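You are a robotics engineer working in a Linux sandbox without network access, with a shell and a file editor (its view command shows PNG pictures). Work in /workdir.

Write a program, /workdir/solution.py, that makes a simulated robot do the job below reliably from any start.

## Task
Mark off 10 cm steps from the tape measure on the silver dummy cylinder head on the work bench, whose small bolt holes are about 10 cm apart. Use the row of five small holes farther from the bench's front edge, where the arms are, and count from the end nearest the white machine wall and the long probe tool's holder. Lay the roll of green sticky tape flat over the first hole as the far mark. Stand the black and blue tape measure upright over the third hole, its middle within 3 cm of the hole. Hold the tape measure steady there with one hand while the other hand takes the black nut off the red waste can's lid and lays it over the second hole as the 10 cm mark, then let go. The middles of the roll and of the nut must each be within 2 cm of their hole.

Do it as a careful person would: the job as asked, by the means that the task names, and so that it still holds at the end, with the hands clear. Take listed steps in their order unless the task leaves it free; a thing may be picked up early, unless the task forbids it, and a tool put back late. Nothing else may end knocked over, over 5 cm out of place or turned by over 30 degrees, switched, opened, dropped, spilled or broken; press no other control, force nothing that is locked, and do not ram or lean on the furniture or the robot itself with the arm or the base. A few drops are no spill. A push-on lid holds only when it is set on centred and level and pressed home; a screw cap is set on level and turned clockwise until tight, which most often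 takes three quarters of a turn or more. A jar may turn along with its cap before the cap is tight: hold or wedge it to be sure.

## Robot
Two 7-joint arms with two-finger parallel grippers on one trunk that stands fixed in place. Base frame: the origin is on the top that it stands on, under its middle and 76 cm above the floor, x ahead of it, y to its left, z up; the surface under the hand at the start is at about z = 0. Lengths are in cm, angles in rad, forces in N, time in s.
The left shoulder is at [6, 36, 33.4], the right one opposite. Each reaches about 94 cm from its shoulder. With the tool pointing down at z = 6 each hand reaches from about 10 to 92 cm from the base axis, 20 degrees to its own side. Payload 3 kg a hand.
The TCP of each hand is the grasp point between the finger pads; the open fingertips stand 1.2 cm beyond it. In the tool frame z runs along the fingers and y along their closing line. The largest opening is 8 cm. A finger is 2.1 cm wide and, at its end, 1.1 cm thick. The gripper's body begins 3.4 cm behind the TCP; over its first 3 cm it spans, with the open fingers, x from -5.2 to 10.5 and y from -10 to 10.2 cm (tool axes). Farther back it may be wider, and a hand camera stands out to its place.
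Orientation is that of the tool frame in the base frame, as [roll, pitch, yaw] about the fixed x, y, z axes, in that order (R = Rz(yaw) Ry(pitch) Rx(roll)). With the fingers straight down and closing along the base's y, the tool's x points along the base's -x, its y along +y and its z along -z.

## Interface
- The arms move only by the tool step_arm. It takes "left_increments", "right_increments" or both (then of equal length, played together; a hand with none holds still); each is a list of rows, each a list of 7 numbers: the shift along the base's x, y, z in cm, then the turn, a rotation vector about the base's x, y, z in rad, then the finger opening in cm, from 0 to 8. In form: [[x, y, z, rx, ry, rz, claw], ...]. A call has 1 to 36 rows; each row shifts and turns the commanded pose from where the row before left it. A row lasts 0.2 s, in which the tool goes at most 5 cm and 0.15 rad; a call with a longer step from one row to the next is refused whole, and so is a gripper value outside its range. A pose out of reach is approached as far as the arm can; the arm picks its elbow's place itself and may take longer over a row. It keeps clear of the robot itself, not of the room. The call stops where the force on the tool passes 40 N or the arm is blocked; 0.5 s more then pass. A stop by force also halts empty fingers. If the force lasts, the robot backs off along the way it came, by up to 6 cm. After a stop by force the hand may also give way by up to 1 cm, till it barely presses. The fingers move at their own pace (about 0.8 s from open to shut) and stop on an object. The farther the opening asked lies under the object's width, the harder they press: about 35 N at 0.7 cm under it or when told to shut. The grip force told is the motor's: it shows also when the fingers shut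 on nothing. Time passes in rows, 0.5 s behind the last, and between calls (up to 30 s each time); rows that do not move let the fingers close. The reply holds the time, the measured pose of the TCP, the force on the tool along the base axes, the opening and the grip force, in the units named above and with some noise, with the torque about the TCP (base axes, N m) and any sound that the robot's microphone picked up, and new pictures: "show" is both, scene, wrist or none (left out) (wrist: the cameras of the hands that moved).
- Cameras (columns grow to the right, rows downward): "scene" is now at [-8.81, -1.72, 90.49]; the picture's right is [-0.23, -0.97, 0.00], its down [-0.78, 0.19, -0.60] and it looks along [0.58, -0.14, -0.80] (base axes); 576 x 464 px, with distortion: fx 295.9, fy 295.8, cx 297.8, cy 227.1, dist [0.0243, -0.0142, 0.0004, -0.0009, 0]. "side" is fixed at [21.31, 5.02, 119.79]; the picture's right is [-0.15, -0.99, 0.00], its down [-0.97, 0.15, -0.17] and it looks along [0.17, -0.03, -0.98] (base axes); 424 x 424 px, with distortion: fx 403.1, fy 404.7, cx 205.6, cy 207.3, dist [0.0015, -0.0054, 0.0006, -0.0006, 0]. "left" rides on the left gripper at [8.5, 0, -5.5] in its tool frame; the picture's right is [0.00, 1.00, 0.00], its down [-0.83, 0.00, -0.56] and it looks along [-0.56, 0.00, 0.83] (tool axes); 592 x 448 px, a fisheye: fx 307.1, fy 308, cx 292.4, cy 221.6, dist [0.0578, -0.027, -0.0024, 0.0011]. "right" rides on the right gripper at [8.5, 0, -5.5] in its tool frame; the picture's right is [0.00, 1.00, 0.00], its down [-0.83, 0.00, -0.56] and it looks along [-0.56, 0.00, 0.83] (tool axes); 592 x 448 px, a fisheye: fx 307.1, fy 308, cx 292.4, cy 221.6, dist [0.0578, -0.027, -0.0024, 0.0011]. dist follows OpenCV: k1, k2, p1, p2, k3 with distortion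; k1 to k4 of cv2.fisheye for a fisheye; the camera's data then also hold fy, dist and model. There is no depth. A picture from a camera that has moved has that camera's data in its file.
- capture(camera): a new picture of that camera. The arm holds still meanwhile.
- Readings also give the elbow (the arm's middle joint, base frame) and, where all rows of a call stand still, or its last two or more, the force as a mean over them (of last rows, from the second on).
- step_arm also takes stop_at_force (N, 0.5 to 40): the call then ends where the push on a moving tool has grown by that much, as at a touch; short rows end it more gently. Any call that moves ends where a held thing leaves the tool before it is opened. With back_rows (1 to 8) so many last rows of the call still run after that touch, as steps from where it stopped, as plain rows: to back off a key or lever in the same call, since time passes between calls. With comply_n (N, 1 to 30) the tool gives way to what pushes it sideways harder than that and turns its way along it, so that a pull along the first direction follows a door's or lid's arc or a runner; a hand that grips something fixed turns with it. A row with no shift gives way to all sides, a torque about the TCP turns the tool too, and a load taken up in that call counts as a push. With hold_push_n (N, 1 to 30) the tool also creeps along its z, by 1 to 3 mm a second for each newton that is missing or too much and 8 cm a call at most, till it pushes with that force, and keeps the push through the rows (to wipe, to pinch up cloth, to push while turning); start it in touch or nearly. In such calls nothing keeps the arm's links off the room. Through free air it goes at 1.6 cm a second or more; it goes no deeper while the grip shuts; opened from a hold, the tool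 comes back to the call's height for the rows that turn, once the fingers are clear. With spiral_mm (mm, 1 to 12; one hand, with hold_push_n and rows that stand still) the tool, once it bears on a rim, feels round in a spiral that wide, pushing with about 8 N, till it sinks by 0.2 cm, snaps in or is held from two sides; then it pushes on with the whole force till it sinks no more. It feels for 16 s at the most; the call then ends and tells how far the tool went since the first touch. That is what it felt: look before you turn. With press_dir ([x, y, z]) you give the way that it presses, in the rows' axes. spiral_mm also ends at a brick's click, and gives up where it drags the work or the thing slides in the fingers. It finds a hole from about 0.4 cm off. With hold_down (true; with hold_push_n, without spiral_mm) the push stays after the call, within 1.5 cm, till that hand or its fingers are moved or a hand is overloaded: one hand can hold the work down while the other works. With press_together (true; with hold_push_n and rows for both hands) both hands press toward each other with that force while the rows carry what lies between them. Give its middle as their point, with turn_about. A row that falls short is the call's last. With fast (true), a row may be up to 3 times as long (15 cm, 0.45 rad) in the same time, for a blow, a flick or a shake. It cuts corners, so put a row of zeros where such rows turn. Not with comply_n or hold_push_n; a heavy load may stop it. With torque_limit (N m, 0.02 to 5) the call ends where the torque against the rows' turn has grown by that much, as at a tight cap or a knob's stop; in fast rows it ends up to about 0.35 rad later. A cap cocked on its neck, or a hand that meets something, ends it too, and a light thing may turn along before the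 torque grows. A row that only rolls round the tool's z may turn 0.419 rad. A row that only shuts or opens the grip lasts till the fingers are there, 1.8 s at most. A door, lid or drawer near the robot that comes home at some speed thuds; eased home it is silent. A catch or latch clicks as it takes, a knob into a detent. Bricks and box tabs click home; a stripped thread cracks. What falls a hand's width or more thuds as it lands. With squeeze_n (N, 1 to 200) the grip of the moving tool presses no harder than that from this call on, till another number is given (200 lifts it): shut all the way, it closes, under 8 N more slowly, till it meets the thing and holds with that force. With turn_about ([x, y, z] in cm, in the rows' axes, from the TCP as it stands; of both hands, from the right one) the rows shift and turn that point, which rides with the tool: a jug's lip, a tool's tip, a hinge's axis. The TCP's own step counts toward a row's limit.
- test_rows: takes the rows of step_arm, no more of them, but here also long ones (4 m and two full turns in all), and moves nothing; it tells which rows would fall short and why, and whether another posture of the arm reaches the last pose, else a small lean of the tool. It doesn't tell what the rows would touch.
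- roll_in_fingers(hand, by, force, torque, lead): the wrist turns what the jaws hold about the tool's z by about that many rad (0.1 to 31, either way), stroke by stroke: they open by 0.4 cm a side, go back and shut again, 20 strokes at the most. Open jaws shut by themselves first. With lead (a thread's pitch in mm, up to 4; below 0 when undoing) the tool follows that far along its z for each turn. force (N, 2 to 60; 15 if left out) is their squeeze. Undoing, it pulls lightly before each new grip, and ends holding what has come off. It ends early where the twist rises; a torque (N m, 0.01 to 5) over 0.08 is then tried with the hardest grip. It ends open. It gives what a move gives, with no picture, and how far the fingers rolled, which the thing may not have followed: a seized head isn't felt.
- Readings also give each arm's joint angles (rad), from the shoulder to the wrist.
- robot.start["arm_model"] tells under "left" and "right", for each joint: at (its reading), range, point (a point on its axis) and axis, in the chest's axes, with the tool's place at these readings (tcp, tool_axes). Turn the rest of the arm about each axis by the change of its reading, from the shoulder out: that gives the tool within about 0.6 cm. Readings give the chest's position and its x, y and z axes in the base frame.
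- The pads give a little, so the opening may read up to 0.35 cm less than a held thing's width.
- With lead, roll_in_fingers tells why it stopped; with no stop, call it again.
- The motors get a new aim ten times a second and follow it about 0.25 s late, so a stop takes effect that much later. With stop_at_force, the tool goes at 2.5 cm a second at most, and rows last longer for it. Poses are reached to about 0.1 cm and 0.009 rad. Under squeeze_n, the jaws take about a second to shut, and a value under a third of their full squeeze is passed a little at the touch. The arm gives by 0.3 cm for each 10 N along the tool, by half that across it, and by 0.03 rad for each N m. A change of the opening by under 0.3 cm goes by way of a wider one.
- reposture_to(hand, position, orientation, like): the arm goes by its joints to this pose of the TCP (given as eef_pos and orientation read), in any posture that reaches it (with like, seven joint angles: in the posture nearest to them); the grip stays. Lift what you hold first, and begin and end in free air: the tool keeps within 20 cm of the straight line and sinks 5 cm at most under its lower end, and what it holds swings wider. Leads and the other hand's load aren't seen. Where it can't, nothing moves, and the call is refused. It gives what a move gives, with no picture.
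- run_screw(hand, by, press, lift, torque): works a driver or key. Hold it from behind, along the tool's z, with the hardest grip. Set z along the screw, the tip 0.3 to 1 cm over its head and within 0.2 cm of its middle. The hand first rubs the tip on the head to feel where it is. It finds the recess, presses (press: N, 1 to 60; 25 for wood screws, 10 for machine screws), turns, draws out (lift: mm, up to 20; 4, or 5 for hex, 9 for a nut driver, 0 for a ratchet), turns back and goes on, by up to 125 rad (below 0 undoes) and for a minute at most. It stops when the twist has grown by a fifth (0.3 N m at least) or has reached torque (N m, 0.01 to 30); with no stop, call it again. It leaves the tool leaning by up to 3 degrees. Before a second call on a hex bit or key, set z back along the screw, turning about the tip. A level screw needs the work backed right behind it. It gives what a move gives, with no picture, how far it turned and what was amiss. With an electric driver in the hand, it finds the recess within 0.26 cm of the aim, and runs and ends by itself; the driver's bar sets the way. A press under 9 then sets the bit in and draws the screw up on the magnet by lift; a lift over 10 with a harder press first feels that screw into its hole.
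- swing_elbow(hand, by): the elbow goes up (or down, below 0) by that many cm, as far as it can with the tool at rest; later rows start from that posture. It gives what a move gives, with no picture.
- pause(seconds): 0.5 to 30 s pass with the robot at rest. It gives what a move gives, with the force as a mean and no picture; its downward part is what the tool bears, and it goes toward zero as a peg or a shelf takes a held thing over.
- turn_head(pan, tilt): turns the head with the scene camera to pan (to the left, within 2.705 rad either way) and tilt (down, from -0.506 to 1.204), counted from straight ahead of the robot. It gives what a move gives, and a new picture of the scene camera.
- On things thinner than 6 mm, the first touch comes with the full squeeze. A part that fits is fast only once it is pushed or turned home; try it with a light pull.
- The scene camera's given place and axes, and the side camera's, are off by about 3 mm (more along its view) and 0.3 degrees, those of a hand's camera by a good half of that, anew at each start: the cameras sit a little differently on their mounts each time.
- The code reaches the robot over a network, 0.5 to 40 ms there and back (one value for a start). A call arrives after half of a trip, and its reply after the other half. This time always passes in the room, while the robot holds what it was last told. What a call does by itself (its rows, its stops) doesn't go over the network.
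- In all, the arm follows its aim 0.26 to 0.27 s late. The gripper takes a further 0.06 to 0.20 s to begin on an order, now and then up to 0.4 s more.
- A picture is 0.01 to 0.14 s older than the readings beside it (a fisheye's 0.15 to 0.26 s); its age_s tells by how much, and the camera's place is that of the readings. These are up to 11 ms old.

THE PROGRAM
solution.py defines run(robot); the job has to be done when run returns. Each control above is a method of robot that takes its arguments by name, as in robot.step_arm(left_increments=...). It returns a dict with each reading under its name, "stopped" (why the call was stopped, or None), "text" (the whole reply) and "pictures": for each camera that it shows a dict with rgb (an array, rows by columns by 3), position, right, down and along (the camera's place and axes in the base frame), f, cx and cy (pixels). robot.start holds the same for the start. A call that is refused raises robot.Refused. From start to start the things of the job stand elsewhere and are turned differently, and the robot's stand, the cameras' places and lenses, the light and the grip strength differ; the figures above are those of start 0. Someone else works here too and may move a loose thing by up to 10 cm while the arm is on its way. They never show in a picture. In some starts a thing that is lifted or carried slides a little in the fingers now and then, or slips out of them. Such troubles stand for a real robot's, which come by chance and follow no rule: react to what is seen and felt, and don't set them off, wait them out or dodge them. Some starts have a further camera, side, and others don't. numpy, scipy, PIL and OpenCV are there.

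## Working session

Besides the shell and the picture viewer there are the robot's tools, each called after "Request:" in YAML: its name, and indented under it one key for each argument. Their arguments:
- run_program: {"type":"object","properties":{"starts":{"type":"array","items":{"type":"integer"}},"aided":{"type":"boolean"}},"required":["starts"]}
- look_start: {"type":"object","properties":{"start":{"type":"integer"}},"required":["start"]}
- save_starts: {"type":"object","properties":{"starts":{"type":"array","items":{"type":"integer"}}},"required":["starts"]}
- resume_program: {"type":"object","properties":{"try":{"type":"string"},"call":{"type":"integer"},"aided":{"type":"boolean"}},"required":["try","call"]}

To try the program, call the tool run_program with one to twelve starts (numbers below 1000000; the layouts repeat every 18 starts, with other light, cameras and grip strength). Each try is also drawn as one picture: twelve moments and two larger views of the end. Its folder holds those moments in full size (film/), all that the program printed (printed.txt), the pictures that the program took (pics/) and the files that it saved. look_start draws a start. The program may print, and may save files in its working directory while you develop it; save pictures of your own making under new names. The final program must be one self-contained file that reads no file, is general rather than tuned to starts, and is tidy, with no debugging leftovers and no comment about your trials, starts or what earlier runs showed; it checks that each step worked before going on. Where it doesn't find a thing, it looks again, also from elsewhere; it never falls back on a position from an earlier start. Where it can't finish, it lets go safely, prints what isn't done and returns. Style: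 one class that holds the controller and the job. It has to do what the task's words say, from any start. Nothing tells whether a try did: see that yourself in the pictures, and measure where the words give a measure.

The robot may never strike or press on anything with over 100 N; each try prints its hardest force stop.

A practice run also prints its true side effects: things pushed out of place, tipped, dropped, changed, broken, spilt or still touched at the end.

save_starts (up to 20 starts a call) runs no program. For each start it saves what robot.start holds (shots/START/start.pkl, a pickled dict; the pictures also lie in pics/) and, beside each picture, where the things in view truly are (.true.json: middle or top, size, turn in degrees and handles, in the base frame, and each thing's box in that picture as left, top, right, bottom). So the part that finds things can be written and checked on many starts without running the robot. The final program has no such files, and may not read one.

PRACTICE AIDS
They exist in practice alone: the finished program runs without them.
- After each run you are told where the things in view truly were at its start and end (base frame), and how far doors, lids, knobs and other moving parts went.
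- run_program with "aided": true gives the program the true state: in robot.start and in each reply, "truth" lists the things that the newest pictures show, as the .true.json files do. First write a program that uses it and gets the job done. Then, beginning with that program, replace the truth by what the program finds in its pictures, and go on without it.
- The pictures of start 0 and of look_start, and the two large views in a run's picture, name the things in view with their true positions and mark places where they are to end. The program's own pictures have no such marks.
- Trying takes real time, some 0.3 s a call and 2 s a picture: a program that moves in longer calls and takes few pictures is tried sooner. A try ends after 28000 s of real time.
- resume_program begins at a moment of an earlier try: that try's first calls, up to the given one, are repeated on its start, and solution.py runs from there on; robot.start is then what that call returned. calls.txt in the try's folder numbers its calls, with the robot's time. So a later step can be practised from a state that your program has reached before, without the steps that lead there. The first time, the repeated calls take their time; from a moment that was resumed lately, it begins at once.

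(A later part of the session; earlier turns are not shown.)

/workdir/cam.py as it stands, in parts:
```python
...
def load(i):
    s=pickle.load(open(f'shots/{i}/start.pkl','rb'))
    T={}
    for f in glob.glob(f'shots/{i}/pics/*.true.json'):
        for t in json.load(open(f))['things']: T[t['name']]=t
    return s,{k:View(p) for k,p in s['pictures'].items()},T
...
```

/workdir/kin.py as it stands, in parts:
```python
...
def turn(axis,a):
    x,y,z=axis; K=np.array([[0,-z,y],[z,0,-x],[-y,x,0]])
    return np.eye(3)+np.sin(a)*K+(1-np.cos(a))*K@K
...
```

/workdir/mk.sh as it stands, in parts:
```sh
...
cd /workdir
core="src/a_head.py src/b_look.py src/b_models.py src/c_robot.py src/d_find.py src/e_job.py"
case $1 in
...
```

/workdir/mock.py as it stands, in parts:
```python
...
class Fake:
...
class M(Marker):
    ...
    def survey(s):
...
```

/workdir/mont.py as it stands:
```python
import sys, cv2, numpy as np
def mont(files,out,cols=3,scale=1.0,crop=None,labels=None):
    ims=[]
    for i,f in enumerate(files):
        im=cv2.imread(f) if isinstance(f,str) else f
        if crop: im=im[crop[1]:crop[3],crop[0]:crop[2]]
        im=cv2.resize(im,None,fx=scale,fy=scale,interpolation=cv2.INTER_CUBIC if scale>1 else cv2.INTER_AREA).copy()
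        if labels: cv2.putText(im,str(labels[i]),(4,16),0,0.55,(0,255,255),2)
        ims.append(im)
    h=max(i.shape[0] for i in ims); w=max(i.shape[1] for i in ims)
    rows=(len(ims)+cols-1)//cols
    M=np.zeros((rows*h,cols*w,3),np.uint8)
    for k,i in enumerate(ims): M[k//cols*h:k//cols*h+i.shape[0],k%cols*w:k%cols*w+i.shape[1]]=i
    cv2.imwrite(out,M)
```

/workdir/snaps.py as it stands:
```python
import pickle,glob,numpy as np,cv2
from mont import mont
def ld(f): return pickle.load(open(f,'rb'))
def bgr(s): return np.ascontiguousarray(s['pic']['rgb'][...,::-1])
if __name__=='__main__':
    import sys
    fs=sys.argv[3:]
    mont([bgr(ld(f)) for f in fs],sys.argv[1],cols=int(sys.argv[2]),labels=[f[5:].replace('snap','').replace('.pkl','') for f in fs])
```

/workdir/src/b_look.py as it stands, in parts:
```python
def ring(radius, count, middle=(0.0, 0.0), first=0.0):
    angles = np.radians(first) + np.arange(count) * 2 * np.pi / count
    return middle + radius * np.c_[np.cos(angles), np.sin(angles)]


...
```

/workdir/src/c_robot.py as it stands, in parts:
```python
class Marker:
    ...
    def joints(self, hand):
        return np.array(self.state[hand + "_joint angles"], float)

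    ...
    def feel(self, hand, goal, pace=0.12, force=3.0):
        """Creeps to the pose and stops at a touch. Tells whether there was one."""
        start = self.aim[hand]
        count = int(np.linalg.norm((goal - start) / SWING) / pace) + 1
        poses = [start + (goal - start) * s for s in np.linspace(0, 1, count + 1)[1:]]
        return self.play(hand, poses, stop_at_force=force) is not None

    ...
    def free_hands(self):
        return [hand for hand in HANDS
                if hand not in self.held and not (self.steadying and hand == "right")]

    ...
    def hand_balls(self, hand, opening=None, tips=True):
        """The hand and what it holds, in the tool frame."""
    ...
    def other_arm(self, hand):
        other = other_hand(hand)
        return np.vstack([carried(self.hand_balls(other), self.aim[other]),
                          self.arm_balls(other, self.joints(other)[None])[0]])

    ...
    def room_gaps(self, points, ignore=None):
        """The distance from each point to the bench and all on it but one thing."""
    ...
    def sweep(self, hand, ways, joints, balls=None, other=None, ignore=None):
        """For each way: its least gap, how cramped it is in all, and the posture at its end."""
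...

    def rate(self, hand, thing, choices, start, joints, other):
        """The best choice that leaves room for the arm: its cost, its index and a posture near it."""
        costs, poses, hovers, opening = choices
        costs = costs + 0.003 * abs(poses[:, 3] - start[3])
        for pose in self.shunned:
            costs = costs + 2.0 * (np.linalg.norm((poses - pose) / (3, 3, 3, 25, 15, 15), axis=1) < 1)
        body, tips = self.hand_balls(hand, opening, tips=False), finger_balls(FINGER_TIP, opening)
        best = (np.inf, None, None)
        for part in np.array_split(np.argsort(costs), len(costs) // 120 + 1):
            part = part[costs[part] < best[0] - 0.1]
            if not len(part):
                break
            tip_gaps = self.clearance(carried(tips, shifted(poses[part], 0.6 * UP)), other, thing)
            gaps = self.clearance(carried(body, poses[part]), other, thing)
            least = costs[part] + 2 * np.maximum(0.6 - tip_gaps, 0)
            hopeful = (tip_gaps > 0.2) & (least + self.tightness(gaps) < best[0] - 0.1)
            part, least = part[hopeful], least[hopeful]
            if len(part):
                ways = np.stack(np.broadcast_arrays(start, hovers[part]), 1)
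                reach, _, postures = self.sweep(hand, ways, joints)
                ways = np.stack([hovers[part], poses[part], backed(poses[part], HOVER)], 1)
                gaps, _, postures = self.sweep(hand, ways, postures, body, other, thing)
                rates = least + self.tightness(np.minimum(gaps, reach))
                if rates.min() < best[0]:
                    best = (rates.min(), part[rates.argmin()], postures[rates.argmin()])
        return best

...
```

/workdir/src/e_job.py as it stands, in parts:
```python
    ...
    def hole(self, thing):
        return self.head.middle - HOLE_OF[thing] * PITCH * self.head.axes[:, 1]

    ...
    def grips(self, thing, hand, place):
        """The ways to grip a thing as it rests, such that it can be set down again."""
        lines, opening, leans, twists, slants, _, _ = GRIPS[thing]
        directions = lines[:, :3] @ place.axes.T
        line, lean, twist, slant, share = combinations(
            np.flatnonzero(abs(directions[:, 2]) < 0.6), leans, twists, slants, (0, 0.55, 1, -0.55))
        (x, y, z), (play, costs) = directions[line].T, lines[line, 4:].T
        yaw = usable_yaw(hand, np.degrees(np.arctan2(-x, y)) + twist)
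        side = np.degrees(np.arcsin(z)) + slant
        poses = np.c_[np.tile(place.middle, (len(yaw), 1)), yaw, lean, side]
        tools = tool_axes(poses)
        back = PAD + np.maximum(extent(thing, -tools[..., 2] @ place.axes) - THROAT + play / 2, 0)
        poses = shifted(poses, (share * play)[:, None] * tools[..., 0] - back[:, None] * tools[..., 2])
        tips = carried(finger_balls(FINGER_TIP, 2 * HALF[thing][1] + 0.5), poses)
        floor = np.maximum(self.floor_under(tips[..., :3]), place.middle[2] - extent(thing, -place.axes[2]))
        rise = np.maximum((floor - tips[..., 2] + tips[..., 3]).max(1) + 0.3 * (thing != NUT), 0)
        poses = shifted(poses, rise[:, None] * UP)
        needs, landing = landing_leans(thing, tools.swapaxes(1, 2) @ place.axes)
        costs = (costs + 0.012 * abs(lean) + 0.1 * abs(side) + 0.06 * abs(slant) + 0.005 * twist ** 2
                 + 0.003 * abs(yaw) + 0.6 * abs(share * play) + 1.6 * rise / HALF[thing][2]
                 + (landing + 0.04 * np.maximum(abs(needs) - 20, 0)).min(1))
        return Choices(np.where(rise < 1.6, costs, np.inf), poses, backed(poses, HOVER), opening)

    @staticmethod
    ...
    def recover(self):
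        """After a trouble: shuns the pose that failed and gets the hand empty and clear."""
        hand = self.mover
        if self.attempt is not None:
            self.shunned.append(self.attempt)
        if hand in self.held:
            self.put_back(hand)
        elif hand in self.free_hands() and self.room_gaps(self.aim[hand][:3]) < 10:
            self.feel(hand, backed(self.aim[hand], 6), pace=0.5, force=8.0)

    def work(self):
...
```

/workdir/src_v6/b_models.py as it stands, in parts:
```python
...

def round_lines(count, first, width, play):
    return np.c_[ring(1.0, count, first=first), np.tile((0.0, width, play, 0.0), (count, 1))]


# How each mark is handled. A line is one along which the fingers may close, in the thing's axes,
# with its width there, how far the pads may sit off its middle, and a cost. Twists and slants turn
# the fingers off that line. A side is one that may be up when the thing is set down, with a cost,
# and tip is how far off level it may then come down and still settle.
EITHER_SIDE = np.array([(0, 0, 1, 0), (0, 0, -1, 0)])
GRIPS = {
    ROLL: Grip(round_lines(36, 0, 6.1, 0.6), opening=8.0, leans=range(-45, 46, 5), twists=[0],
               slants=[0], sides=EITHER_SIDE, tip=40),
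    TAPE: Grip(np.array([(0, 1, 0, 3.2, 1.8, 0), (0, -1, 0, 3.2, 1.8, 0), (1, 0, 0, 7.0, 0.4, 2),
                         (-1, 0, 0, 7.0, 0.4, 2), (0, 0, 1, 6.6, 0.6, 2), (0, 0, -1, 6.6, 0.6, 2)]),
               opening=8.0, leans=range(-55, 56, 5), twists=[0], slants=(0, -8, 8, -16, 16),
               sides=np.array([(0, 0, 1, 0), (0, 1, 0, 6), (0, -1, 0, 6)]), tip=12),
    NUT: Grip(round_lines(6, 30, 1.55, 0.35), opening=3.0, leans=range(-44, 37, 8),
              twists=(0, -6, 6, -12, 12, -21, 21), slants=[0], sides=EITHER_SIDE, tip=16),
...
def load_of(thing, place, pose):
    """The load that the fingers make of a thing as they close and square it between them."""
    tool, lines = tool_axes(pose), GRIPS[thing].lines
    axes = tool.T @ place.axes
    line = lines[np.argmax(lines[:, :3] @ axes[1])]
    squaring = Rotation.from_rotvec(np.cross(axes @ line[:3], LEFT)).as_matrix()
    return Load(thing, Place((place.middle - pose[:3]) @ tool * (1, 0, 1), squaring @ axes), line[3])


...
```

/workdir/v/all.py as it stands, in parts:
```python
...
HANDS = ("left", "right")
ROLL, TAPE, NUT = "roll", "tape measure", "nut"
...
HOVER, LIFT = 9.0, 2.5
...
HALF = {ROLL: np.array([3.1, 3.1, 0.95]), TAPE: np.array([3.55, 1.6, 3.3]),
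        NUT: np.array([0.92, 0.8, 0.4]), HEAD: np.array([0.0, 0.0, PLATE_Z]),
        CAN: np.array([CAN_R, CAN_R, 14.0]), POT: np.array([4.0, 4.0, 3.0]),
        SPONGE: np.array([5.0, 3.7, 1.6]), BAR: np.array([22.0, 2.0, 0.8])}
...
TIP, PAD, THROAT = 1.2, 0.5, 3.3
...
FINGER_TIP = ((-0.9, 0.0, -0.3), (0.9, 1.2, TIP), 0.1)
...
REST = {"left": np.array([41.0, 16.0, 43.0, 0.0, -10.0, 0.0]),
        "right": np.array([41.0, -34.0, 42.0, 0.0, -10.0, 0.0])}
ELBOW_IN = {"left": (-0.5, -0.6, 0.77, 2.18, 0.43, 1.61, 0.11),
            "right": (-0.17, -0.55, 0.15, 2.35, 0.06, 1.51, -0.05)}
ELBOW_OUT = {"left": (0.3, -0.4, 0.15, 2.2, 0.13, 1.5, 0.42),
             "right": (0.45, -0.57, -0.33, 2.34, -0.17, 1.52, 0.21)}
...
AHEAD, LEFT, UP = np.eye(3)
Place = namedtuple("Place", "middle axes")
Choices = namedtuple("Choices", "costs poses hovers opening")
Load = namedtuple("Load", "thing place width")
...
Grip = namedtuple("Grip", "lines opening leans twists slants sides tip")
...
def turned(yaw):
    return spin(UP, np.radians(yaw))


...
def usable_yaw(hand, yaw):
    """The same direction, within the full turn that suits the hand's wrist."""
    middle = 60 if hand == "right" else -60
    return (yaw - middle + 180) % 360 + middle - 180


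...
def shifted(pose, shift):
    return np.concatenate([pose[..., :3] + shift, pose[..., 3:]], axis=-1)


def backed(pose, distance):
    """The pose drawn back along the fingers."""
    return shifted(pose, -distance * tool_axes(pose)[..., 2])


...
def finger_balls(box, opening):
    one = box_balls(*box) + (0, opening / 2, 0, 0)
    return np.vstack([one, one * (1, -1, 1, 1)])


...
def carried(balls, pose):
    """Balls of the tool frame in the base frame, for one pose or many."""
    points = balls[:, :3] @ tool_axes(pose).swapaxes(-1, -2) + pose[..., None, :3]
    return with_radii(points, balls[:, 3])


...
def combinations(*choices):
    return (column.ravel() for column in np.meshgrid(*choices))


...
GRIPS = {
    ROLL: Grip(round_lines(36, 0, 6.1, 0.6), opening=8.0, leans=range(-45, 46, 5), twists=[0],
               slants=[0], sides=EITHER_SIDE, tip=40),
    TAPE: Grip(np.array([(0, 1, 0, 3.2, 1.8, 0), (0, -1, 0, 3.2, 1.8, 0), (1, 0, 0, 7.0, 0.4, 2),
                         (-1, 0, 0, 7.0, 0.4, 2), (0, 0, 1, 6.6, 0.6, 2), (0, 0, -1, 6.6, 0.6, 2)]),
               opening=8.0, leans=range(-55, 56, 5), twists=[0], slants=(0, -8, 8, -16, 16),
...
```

```bash
cd /workdir && grep -n " left \[" runs/018_start52/log.txt | head -4 | cut -c1-220; cat runs/018_start52/calls.txt | sed -n 92,102p | cut -c1-250; python3 - <<'EOF'
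import pickle,glob,numpy as np
for f in sorted(glob.glob('runs/018_start52/state*.pkl'))[:10]:
    s=pickle.load(open(f,'rb'))['state']; print(f[-7:],s['t'],np.round(s['left_joint angles'],2),s['left_elbow'],s['left_eef_pos'])
EOF
grep -l "leant" runs/01[4-8]*/log.txt; grep -h "leant" runs/01[4-8]*/log.txt | cut -c1-60,200-400
```

```text
1:  t4.2 left [41.05, 15.95, 43.01, -0.06, -9.91, -0.2] w7.99 F[0.1, -0.2, -0.8] M[-0.05, -0.01, -0.03] q [0.4, -0.4, 0.1, 2.2, 0.1, 1.5, 0.4]  
12:  t49.4 left [42.04, 26.96, 54.93, 0.11, -10.08, -0.09] w7.99 F[-0.2, 0.4, 0.0] M[0.0, 0.01, -0.06] q [-0.5, -0.5, 0.5, 1.9, 0.2, 1.9, -0.0]  
109:  t409.3 left [42.04, 26.81, 54.85, 0.21, -10.08, -0.02] w7.99 F[0.4, -0.2, 0.5] M[0.02, 0.0, -0.02] q [1.1, -0.6, -0.6, 1.9, -0.2, 1.9, 0.5] stopped in row 2 (left hand): the arm was blocked (forearm on something ou
115:  t490.4 left [32.97, -25.59, 21.47, 0.37, 29.91, 0.18] w7.99 F[0.1, 0.1, 0.1] M[-0.01, -0.01, 0.0] q [1.2, 0.4, 0.0, 1.8, -0.7, 0.8, 1.7]  
92 385.4 s step_arm
93 388.6 s step_arm
94 388.6 s capture
95 400.4 s test_rows
96 405.4 s step_arm
97 406.5 s test_rows
98 409.3 s step_arm
99 439.3 s test_rows
100 439.4 s test_rows
101 463.2 s test_rows
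102 463.2 s test_rows
008.pkl 10.6 [-0.44 -0.57  0.74  2.18  0.4   1.58  0.14] [-2.22, 25.99, 63.17] [41.01, 15.96, 43.03]
023.pkl 99.4 [-0.51 -0.52  0.52  1.91  0.25  1.87 -0.02] [-0.62, 27.67, 64.29] [42.05, 26.95, 54.94]
027.pkl 104.8 [-0.51 -0.52  0.52  1.91  0.25  1.87 -0.02] [-0.62, 27.67, 64.29] [42.04, 26.95, 54.94]
044.pkl 166.2 [-0.51 -0.52  0.52  1.91  0.25  1.86 -0.02] [-0.62, 27.67, 64.29] [42.04, 26.95, 54.94]
057.pkl 232.3 [-0.51 -0.52  0.52  1.91  0.25  1.86 -0.02] [0.2, 27.97, 64.49] [42.04, 26.95, 54.94]
061.pkl 237.9 [-0.51 -0.52  0.52  1.91  0.25  1.86 -0.02] [0.2, 27.97, 64.49] [42.05, 26.95, 54.94]
074.pkl 307.5 [-0.51 -0.52  0.51  1.91  0.24  1.86 -0.02] [0.2, 27.97, 64.49] [42.05, 26.95, 54.94]
078.pkl 314.3 [-0.51 -0.52  0.51  1.91  0.24  1.86 -0.02] [0.2, 27.97, 64.49] [42.04, 26.95, 54.94]
094.pkl 388.6 [-0.51 -0.52  0.51  1.91  0.24  1.86 -0.02] [0.2, 27.97, 64.49] [42.04, 26.95, 54.94]
098.pkl 409.3 [ 1.08 -0.56 -0.59  1.92 -0.21  1.85  0.55] [4.73, 48.02, 63.74] [42.04, 26.81, 54.85]
runs/014_start27/log.txt
runs/018_start52/log.txt
runs/018_start54/log.txt
  t478.9 left [55.61, -9.14, 16.99, -186.72, 23.72, 0.35] w2
  t492.7 left [49.5, -8.25, 11.95, -179.74, 5.73, 0.26] w2.9
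  t523.4 left [55.1, -9.32, 16.88, -184.04, 24.24, 0.19] w3.
  t533.7 left [54.99, -9.33, 17.06, -183.81, 23.72, 0.45] w3 something outside); the commanded pose is now the m ['the left wrist leant on something, up to 33 N']
  t547.4 left [49.31, -13.66, 11.88, -159.88, 6.02, 0.09] w3
  t409.3 left [42.04, 26.81, 54.85, 0.21, -10.08, -0.02] w7.m on something outside); the commanded pose is now th ['the left forearm leant on something, up to 41 N']
  t798.7 left [53.62, -12.61, 15.71, -186.21, 28.19, 0.18] w on something outside); the commanded pose is now the  ['the left wrist leant on something, up to 44 N', 'hardest press of base, trunk or arm so far: 39 N']
```

```bash
cd /workdir && python3 snaps.py v/corner.png 2 runs/018_start55/snap007.pkl runs/018_start55/snap009.pkl runs/018_start58/snap007.pkl runs/018_start58/snap009.pkl
```

```text
(no output)
```

View /workdir/v/corner.png

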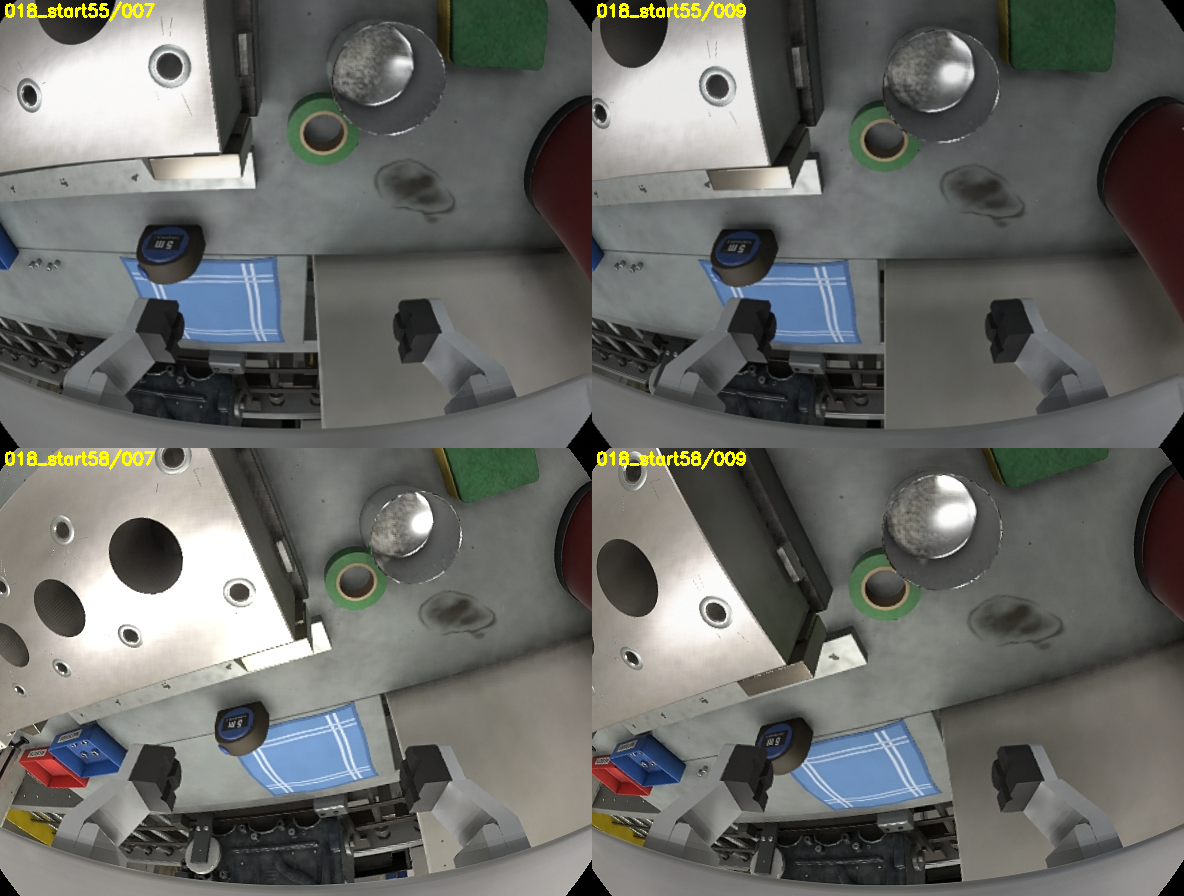

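```bash
cd /workdir && (OMP_NUM_THREADS=1 timeout 550 python3 nutmap.py 1 r "[38,41,44,46,48,50,53,56,59]" "[18,15,12,9,7.2,5,2,-2]" > m1.txt 2>&1 &) ; grep -n "leant" -B7 -A3 runs/018_start54/log.txt | cut -c1-250; grep -h -B1 "TROUBLE.*slipped" runs/01[58]*/log.txt | grep "left the tool" | cut -c1-70; grep -A3 -h "TROUBLE the roll slipped" runs/01[458]*/log.txt | head -0; sleep 200; cat m1.txt
```

```text
188-  t759.0 left [51.96, -11.77, 11.0, -185.4, 27.62, 0.18] w3.0 F[0.0, -0.3, -0.2] M[-0.02, 0.04, 0.02] q [0.5, 0.9, 0.4, 1.3, 0.0, 1.4, -2.5]  
189-  t760.4 left [51.93, -11.89, 11.0, -185.35, 27.62, 0.28] w3.0 F[-0.1, 0.1, -0.3] M[-0.01, 0.01, 0.02] q [0.5, 0.9, 0.4, 1.3, 0.0, 1.4, -2.5]  
190- find#29 nut 0.69/0.37 [47.61, -11.46, 1.98] yaw 43 tilt 0 | err [0.01, 0.14, -0.02] yaw -80.0 tilt 0
191-  t764.8 left [48.84, -11.59, 5.25, -185.4, 27.73, 0.18] w3.0 F[0.1, 0.1, 0.0] M[-0.01, 0.01, -0.02] q [0.5, 0.9, 0.4, 1.4, -0.0, 1.2, -2.5]  
192- find#30 nut 0.62/0.32 [47.62, -11.4, 1.98] yaw 23 tilt 0 | err [0.02, 0.2, -0.02] yaw -80.0 tilt 0
193-  t768.9 left [51.83, -11.83, 10.91, -185.4, 27.79, 0.18] w3.0 F[-0.7, 0.8, 0.6] M[-0.02, -0.01, 0.03] q [0.5, 0.9, 0.4, 1.3, -0.0, 1.4, -2.5]  
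194-TROUBLE the left hand has no room at the nut
195:  t798.7 left [53.62, -12.61, 15.71, -186.21, 28.19, 0.18] w3.0 F[0.1, 0.1, -0.2] M[-0.02, -0.02, 0.0] q [0.5, 0.9, 0.4, 1.1, -0.0, 1.5, -2.5] stopped in row 12 (left hand): the arm was blocked (hand on something outside); the commanded pose is n
196-STEP call 182 t 798.7 missing ['nut'] steady True cpu 445
197-  t832.1 left [40.94, 16.03, 42.94, -0.08, -9.97, -0.09] w3.0 F[1.0, -0.1, -0.9] M[-0.03, 0.02, -0.02] q [0.0, -0.4, 0.4, 2.2, 0.2, 1.5, 0.3]  ['hardest press of base, trunk or arm so far: 39 N']
198-  t833.7 right [38.32, -30.79, 16.27, 90.3, 18.11, 0.09] w5.99 F[-0.4, 0.3, -0.6] M[0.0, 0.0, -0.02] q [1.0, -0.6, -1.1, 2.9, -0.4, 0.5, -1.3]  ['hardest press of base, trunk or arm so far: 39 N']
  t345.3 left [48.7, -6.37, 20.25, -69.68, 4.01, 0.32] w0.02 F[0.6, -0
  t112.7 right [50.94, 5.29, 12.99, -13.78, 0.23, 0.21] w0.02 F[1.0, -
  t172.9 right [51.48, 5.35, 9.57, -3.42, -4.87, 0.09] w0.0 F[-0.7, 0.
  t246.1 right [40.81, -31.87, 19.01, -89.19, -0.0, 0.61] w0.02 F[-0.6
  t325.0 right [49.88, -33.83, 8.76, 0.19, -39.88, -0.11] w0.0 F[0.2, 
  t595.3 left [49.06, -8.55, 22.44, -82.62, 3.72, -0.32] w0.01 F[0.8, 
  t304.5 right [51.0, -24.71, 12.97, -1.19, -31.35, -1.11] w0.03 F[-0.
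  t834.5 left [50.64, -10.49, 15.1, -76.96, -4.87, 0.38] w0.03 F[0.2, 
  t302.1 right [51.99, -26.66, 12.18, -3.62, -20.0, 0.41] w0.0 F[0.2, 
  t394.4 right [57.71, -24.82, 4.54, -12.94, -40.22, 0.16] w0.01 F[1.3
  t964.6 right [51.21, -14.09, 9.64, 174.27, 35.87, 0.07] w0.01 F[0.0,
hole1 -11.399999999999999 can [47.  41.2] pot [40.  12.5  3. ] bar [ 50.  -19.5   0.8]
   v   38.0  41.0  44.0  46.0  48.0  50.0  53.0  56.0  59.0
 18.0                    1.6r  1.1r  0.9r  0.4r  0.5r  2.4r
 15.0                          1.3r  1.1r  0.8r  0.7r  2.2r
 12.0                          1.5r  1.1r  0.9r  0.7r  2.3r
  9.0                    4.0r  2.2r  1.1r  1.0r  0.6r  2.9r
  7.2                      -     -   5.1r  0.9r  0.7r  2.5r
  5.0                                      1.8r  1.6r  2.4r
  2.0                          4.6r  2.8r        2.5r  2.8r
 -2.0                          5.3r  3.6r                  
```

```bash
cd /workdir && python3 - <<'EOF'
def sub(f,a,b):
    s=open(f).read(); assert s.count(a)==1,(f,a,s.count(a)); open(f,'w').write(s.replace(a,b))
sub('src/b_models.py','''def round_lines(count, first, width, play):
    return np.c_[ring(1.0, count, first=first), np.tile((0.0, width, play, 0.0), (count, 1))]
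''','''def lines_along(directions, width, play, cost=0.0, offsets=(0.0, 0.0)):
    """Lines on which the fingers may close, in a thing's axes, each in both senses.

    Each has the thing's width, how far the pads may sit to its side, a cost, and how far along it
    the TCP stands from the thing's middle before and after the fingers close.
    """
    directions = np.vstack([directions, np.negative(directions)])
    return np.c_[directions, np.tile((width, play, cost, *offsets), (len(directions), 1))]


def fan(count, first=0.0):
    """Level directions that share out half a turn."""
    return np.c_[ring(1.0, 2 * count, first=first)[:count], np.zeros(count)]
''')
sub('src/b_models.py','''# How each mark is handled. A line is one along which the fingers may close, in the thing's axes,
# with its width there, how far the pads may sit off its middle, and a cost. Twists and slants turn
# the fingers off that line. A side is one that may be up when the thing is set down, with a cost,
# and tip is how far off level it may then come down and still settle.
''','''# How each mark is handled. Where there is no room to span the roll, one finger goes into its hole.
# Twists and slants turn the fingers off a line. A side is one that may be up when the thing is set
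# down, with a cost, and tip is how far off level it may then come down and still settle.
''')
sub('src/b_models.py','''    ROLL: Grip(round_lines(36, 0, 6.1, 0.6), opening=8.0, leans=range(-45, 46, 5), twists=[0],
               slants=[0], sides=EITHER_SIDE, tip=40),
    TAPE: Grip(np.array([(0, 1, 0, 3.2, 1.8, 0), (0, -1, 0, 3.2, 1.8, 0), (1, 0, 0, 7.0, 0.4, 2),
                         (-1, 0, 0, 7.0, 0.4, 2), (0, 0, 1, 6.6, 0.6, 2), (0, 0, -1, 6.6, 0.6, 2)]),
''','''    ROLL: Grip(np.vstack([lines_along(fan(18), 6.1, 0.6), lines_along(fan(12), 1.35, 0, 4, (4.6, 2.4)),
                          lines_along(fan(12), 1.35, 0, 4, (-4.6, -2.4))]),
               opening=8.0, leans=range(-45, 46, 5), twists=[0], slants=[0], sides=EITHER_SIDE, tip=40),
    TAPE: Grip(np.vstack([lines_along(LEFT, 3.2, 1.8), lines_along(AHEAD, 7.0, 0.4, 2),
                          lines_along(UP, 6.6, 0.6, 2)]),
''')
sub('src/b_models.py','round_lines(6, 30, 1.55, 0.35)','lines_along(fan(3, 30), 1.55, 0.35)')
sub('src/b_models.py','''    axes = tool.T @ place.axes
    line = lines[np.argmax(lines[:, :3] @ axes[1])]
    squaring = Rotation.from_rotvec(np.cross(axes @ line[:3], LEFT)).as_matrix()
    return Load(thing, Place((place.middle - pose[:3]) @ tool * (1, 0, 1), squaring @ axes), line[3])
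''','''    (x, y, z), axes = (place.middle - pose[:3]) @ tool, tool.T @ place.axes
    line = lines[np.argmax(lines[:, :3] @ axes[1] - abs(y + lines[:, 6]))]
    squaring = Rotation.from_rotvec(np.cross(axes @ line[:3], LEFT)).as_matrix()
    return Load(thing, Place(np.array([x, -line[7], z]), squaring @ axes), line[3])
''')
sub('src/e_job.py','''        (x, y, z), (play, costs) = directions[line].T, lines[line, 4:].T
''','''        (x, y, z), (play, costs, offset) = directions[line].T, lines[line, 4:7].T
''')
sub('src/e_job.py','''        poses = shifted(poses, (share * play)[:, None] * tools[..., 0] - back[:, None] * tools[..., 2])
''','''        poses = shifted(poses, np.einsum("pij,pj->pi", tools, np.c_[share * play, offset, -back]))
''')
sub('src/e_job.py','''        return Choices(np.where(rise < 1.6, costs, np.inf), poses, backed(poses, HOVER), opening)
''','''        enters = (share == 0) & (abs(tools[..., 2] @ place.axes[:, 2]) > 0.85)
        costs[(rise > 1.6) | ((offset != 0) & ~enters)] = np.inf
        return Choices(costs, poses, backed(poses, HOVER), opening)
''')
sub('src/e_job.py','''        elif hand in self.free_hands() and self.room_gaps(self.aim[hand][:3]) < 10:
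            self.feel(hand, backed(self.aim[hand], 6), pace=0.5, force=8.0)
''','''        elif hand in self.free_hands() and self.room_gaps(self.aim[hand][:3]) < 10:
            self.back_off(hand)
''')
sub('src/c_robot.py','''    def rate(self, hand, thing, choices, start, joints, other):
''','''    def back_off(self, hand):
        """Creeps back along the fingers or straight up, whichever has more room, if either has any."""
        start = self.aim[hand]
        ways = np.array([[backed(start, length), shifted(start, length * UP)] for length in (3, 6)])
        body = self.hand_balls(hand, tips=False)
        gaps = self.sweep(hand, ways.swapaxes(0, 1), self.joints(hand), body, self.other_arm(hand))[0]
        gaps = np.minimum(gaps, 1.0)
        if gaps.max() > 0:
            self.feel(hand, ways[1, gaps.argmax()], pace=0.5, force=8.0)

    def rate(self, hand, thing, choices, start, joints, other):
''')
EOF
(OMP_NUM_THREADS=1 timeout 550 python3 nutmap.py 1 r "[38,41,44,46,48,50,53]" "[18,15,12,9,7.2,5,2,-2]" > m1.txt 2>&1 & OMP_NUM_THREADS=1 timeout 550 python3 nutmap.py 0 r "[35,38,41,44,46,48,50,53,56,59.7]" "[36,33,30,9,7.2]" > m2.txt 2>&1; wait); cat m1.txt m2.txt
```

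```text
hole1 -11.399999999999999 can [47.  41.2] pot [40.  12.5  3. ] bar [ 50.  -19.5   0.8]
   v   38.0  41.0  44.0  46.0  48.0  50.0  53.0
 18.0                    1.6r  1.1r  0.9r  0.4r
 15.0                          1.3r  1.1r  0.8r
 12.0                          1.4r  1.1r  1.0r
  9.0                    5.5r  2.0r  1.1r  0.8r
  7.2                      -   6.3r  5.2r  0.8r
  5.0                                      1.8r
  2.0                          4.4r  2.9r      
 -2.0                          5.2r  3.4r      
hole1 -11.399999999999999 can [45.  44.1] pot [38.  15.4  3. ] bar [ 50.  -19.3   0.8]
   v   35.0  38.0  41.0  44.0  46.0  48.0  50.0  53.0  56.0  59.7
 36.0    -                                               -     - 
 33.0        9.4r  9.1r                    4.0r  6.4r  4.9r    - 
 30.0  5.1r        5.8r  2.5r  2.0r  1.8r  1.8r  2.3r  1.9r  7.2r
  9.0    -           -   6.8r  3.2r  1.5r  1.5r  1.7r  2.0r  7.3r
  7.2    -     -     -     -   6.8r  5.9r  3.2r  2.3r  3.0r  7.6r
```

```bash
cd /workdir && cat > t31.py <<'EOF'
import sys
from mock import *
fam=sys.argv[1]
G=GRIPS[ROLL]
if fam=='F0': GRIPS[ROLL]=G._replace(lines=lines_along(fan(12),6.1,0),slants=(0,-5,5,-10,10),leans=range(-45,46,9))
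if fam=='F1': GRIPS[ROLL]=G._replace(lines=np.vstack([lines_along(fan(12),1.35,0,0,(s*4.6,s*2.4)) for s in(1,-1)]),slants=(0,-5,5,-10,10),leans=range(-30,31,10))
if fam=='F2': GRIPS[ROLL]=G._replace(lines=np.vstack([lines_along(fan(12),1.35,0,0,(s*2.4,s*2.4)) for s in(1,-1)]),slants=(0,-10,10,-20,20),leans=range(-30,31,10),opening=3.2); HALF[ROLL]=HALF[ROLL]
def hooks(thing,hand,place):
    yaw,lean,side=combinations(np.arange(0,360,15),range(-30,31,10),range(-30,31,10))
    poses=np.c_[np.tile(place.middle,(len(yaw),1)),usable_yaw(hand,yaw),lean,side]; poses=backed(poses,1.0)
    tilt=np.hypot(lean,side)
    return Choices(np.where(tilt<38,0.03*tilt,np.inf),poses,backed(poses,HOVER),0.0)
def rims(thing,hand,place):
    yaw,lean,side,s=combinations(np.arange(0,360,15),range(-30,31,10),range(-20,21,10),(1,-1))
    poses=np.c_[np.tile(place.middle,(len(yaw),1)),usable_yaw(hand,yaw),lean,side]
    poses=shifted(poses,turned(yaw)[...,1]*2.4*s[:,None]); poses=backed(poses,0.8)
    return Choices(0.03*np.hypot(lean,side),poses,backed(poses,HOVER),3.2)
for i,pts in((1,[(45.7,8.7),(46,7.2),(48,7.2),(44.5,7.2),(59.7,20),(47,30)]),(4,[(44.3,8.1),(42,7.2)]),(0,[(38,7.5),(41,7.2),(44,7.2),(59.7,33),(56,36),(59.7,36),(35,33)])):
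    f=Fake(i); m=M(f); f.m=m; m.out=[]; m.over={ROLL:Place(np.array([50,0,0.4]),np.eye(3))}; m.survey(); h=m.head.middle[1]
    for x,v in pts:
        p=m.seen[ROLL]=Place(np.array([x,h+v,0.95]),np.eye(3)); best=(np.inf,None)
        for hand in HANDS:
            for post in(ELBOW_IN[hand],ELBOW_OUT[hand]):
                ch={'F3':hooks,'F2':rims}.get(fam,m.grips)(ROLL,hand,p); c,k,_=m.rate(hand,ROLL,ch,REST[hand],np.array(post),None)
                if c<best[0]: best=(c,hand,np.round(ch.poses[k],1).tolist())
        print(fam,i,x,v,'%.1f'%best[0],*best[1:],flush=True)
EOF
(for f in F0 F2; do OMP_NUM_THREADS=1 timeout 280 python3 t31.py $f; done > m1.txt 2>&1 & for f in F3 F1; do OMP_NUM_THREADS=1 timeout 280 python3 t31.py $f; done > m2.txt 2>&1; wait); cat m1.txt m2.txt
```

```text
F0 1 45.7 8.7 inf None
F0 1 46 7.2 inf None
F0 1 48 7.2 6.0 left [48.1, -4.1, 2.5, 15.0, -18.0, -10.0]
F0 1 44.5 7.2 inf None
F0 1 59.7 20 1.9 left [59.5, 8.6, 1.8, 0.0, 27.0, 0.0]
F0 1 47 30 3.8 right [47.0, 18.4, 1.8, 90.0, 27.0, 0.0]
F0 4 44.3 8.1 inf None
F0 4 42 7.2 inf None
F0 0 38 7.5 inf None
F0 0 41 7.2 inf None
F0 0 44 7.2 inf None
F0 0 59.7 33 inf None
F0 0 56 36 inf None
F0 0 59.7 36 inf None
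F0 0 35 33 inf None
F2 1 45.7 8.7 2.8 left [48.2, -2.7, 1.7, 90.0, 0.0, 10.0]
F2 1 46 7.2 inf None
F2 1 48 7.2 2.4 left [49.9, -5.9, 1.7, -135.0, 10.0, -10.0]
F2 1 44.5 7.2 inf None
F2 1 59.7 20 2.2 left [59.3, 6.2, 1.6, 0.0, 30.0, 0.0]
F2 1 47 30 2.5 right [49.4, 18.2, 1.6, 90.0, 30.0, 0.0]
F2 4 44.3 8.1 inf None
F2 4 42 7.2 inf None
F2 0 38 7.5 inf None
F2 0 41 7.2 inf None
F2 0 44 7.2 inf None
F2 0 59.7 33 inf None
F2 0 56 36 inf None
F2 0 59.7 36 inf None
F2 0 35 33 3.7 left [37.3, 20.3, 1.7, 60.0, 0.0, 20.0]
F3 1 45.7 8.7 2.7 left [46.0, -2.8, 1.9, -105.0, 0.0, -20.0]
F3 1 46 7.2 inf None
F3 1 48 7.2 1.9 left [48.2, -4.3, 1.9, -150.0, 10.0, -10.0]
F3 1 44.5 7.2 inf None
F3 1 59.7 20 1.9 left [59.2, 8.6, 1.8, 0.0, 30.0, 0.0]
F3 1 47 30 2.5 right [47.2, 18.1, 1.8, 90.0, 30.0, 10.0]
F3 4 44.3 8.1 3.2 left [44.7, 6.8, 1.9, -105.0, 10.0, -20.0]
F3 4 42 7.2 inf None
F3 0 38 7.5 inf None
F3 0 41 7.2 inf None
F3 0 44 7.2 3.5 left [44.3, -4.0, 1.9, -90.0, 10.0, -20.0]
F3 0 59.7 33 2.7 right [59.4, 21.3, 1.8, 0.0, 20.0, 20.0]
F3 0 56 36 inf None
F3 0 59.7 36 inf None
F3 0 35 33 inf None
F1 1 45.7 8.7 2.8 left [45.9, 1.9, 1.8, 0.0, -20.0, 0.0]
F1 1 46 7.2 5.9 left [49.3, -7.4, 2.9, -135.0, 10.0, 0.0]
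F1 1 48 7.2 2.8 left [48.1, 0.4, 1.7, 0.0, -10.0, 0.0]
F1 1 44.5 7.2 inf None
F1 1 59.7 20 2.5 left [59.4, 4.0, 1.8, 0.0, 30.0, 0.0]
F1 1 47 30 3.4 right [51.4, 17.2, 1.8, 75.0, 30.0, 0.0]
F1 4 44.3 8.1 inf None
F1 4 42 7.2 inf None
F1 0 38 7.5 inf None
F1 0 41 7.2 inf None
F1 0 44 7.2 5.7 left [48.1, -6.4, 2.8, -120.0, 20.0, 0.0]
F1 0 59.7 33 5.0 right [59.5, 17.0, 2.1, 0.0, 20.0, 5.0]
F1 0 56 36 5.9 right [52.8, 21.3, 2.1, 135.0, 10.0, -5.0]
F1 0 59.7 36 inf None
F1 0 35 33 inf None
```

```bash
cd /workdir && python3 - <<'EOF'
s=open('t31.py').read()
s=s.replace("def rims(","""def shallow(thing,hand,place):
    yaw,lean,side=combinations(np.arange(0,360,15),range(-30,31,10),range(-30,31,10))
    poses=np.c_[np.tile(place.middle,(len(yaw),1)),usable_yaw(hand,yaw),lean,side]; poses=backed(poses,TIP)
    tips=carried(finger_balls(FINGER_TIP,0),poses)
    poses=shifted(poses,(place.middle[2]+float(sys.argv[2])-(tips[...,2]-tips[...,3]).min(1))[:,None]*UP)
    return Choices(0.03*np.hypot(lean,side),poses,backed(poses,HOVER),0.0)
def rims(""").replace("'F3':hooks,","'F3':hooks,'F4':shallow,")
open('t31.py','w').write(s)
EOF
(OMP_NUM_THREADS=1 timeout 280 python3 t31.py F4 0.35 > m1.txt 2>&1 & OMP_NUM_THREADS=1 timeout 280 python3 t31.py F4 0.0 > m2.txt 2>&1; wait); paste m1.txt m2.txt
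```

```text
F4 1 45.7 8.7 2.2 left [46.0, -2.6, 2.8, -120.0, 10.0, -10.0]	F4 1 45.7 8.7 2.2 left [46.1, -2.5, 2.6, 90.0, -10.0, 20.0]
F4 1 46 7.2 2.6 left [46.3, -4.1, 2.8, -120.0, 10.0, -10.0]	F4 1 46 7.2 2.8 left [46.3, -4.1, 2.4, -120.0, 10.0, -10.0]
F4 1 48 7.2 1.5 left [48.3, -4.1, 2.8, -120.0, 10.0, -10.0]	F4 1 48 7.2 1.5 left [48.3, -4.2, 2.4, -135.0, 10.0, -10.0]
F4 1 44.5 7.2 3.1 left [44.8, -4.1, 2.8, -105.0, 10.0, -10.0]	F4 1 44.5 7.2 3.1 left [44.8, -4.1, 2.4, -105.0, 10.0, -10.0]
F4 1 59.7 20 1.4 left [59.1, 8.6, 2.8, 0.0, 30.0, 0.0]	F4 1 59.7 20 1.4 left [59.1, 8.6, 2.4, 0.0, 30.0, 0.0]
F4 1 47 30 1.9 right [47.0, 18.0, 2.8, 90.0, 30.0, 0.0]	F4 1 47 30 2.0 right [47.0, 18.0, 2.4, 90.0, 30.0, 0.0]
F4 4 44.3 8.1 2.2 left [44.7, 6.8, 2.9, -105.0, 10.0, -20.0]	F4 4 44.3 8.1 2.2 left [44.7, 6.8, 2.6, -105.0, 10.0, -20.0]
F4 4 42 7.2 inf None	F4 4 42 7.2 inf None
F4 0 38 7.5 inf None	F4 0 38 7.5 inf None
F4 0 41 7.2 3.0 left [41.5, -3.9, 3.0, -105.0, 20.0, -20.0]	F4 0 41 7.2 3.4 left [41.5, -3.9, 2.7, -105.0, 20.0, -20.0]
F4 0 44 7.2 2.5 left [44.4, -3.7, 3.1, 105.0, -20.0, 30.0]	F4 0 44 7.2 2.8 left [44.5, -3.9, 2.7, -105.0, 20.0, -20.0]
F4 0 59.7 33 2.7 right [59.3, 21.2, 3.0, 0.0, 20.0, 20.0]	F4 0 59.7 33 2.7 right [59.3, 21.2, 2.7, 0.0, 20.0, 20.0]
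F4 0 56 36 inf None	F4 0 56 36 inf None
F4 0 59.7 36 inf None	F4 0 59.7 36 inf None
F4 0 35 33 2.9 left [35.5, 21.3, 2.9, 60.0, 0.0, 30.0]	F4 0 35 33 2.7 right [35.5, 21.3, 2.6, 60.0, 0.0, 30.0]
```

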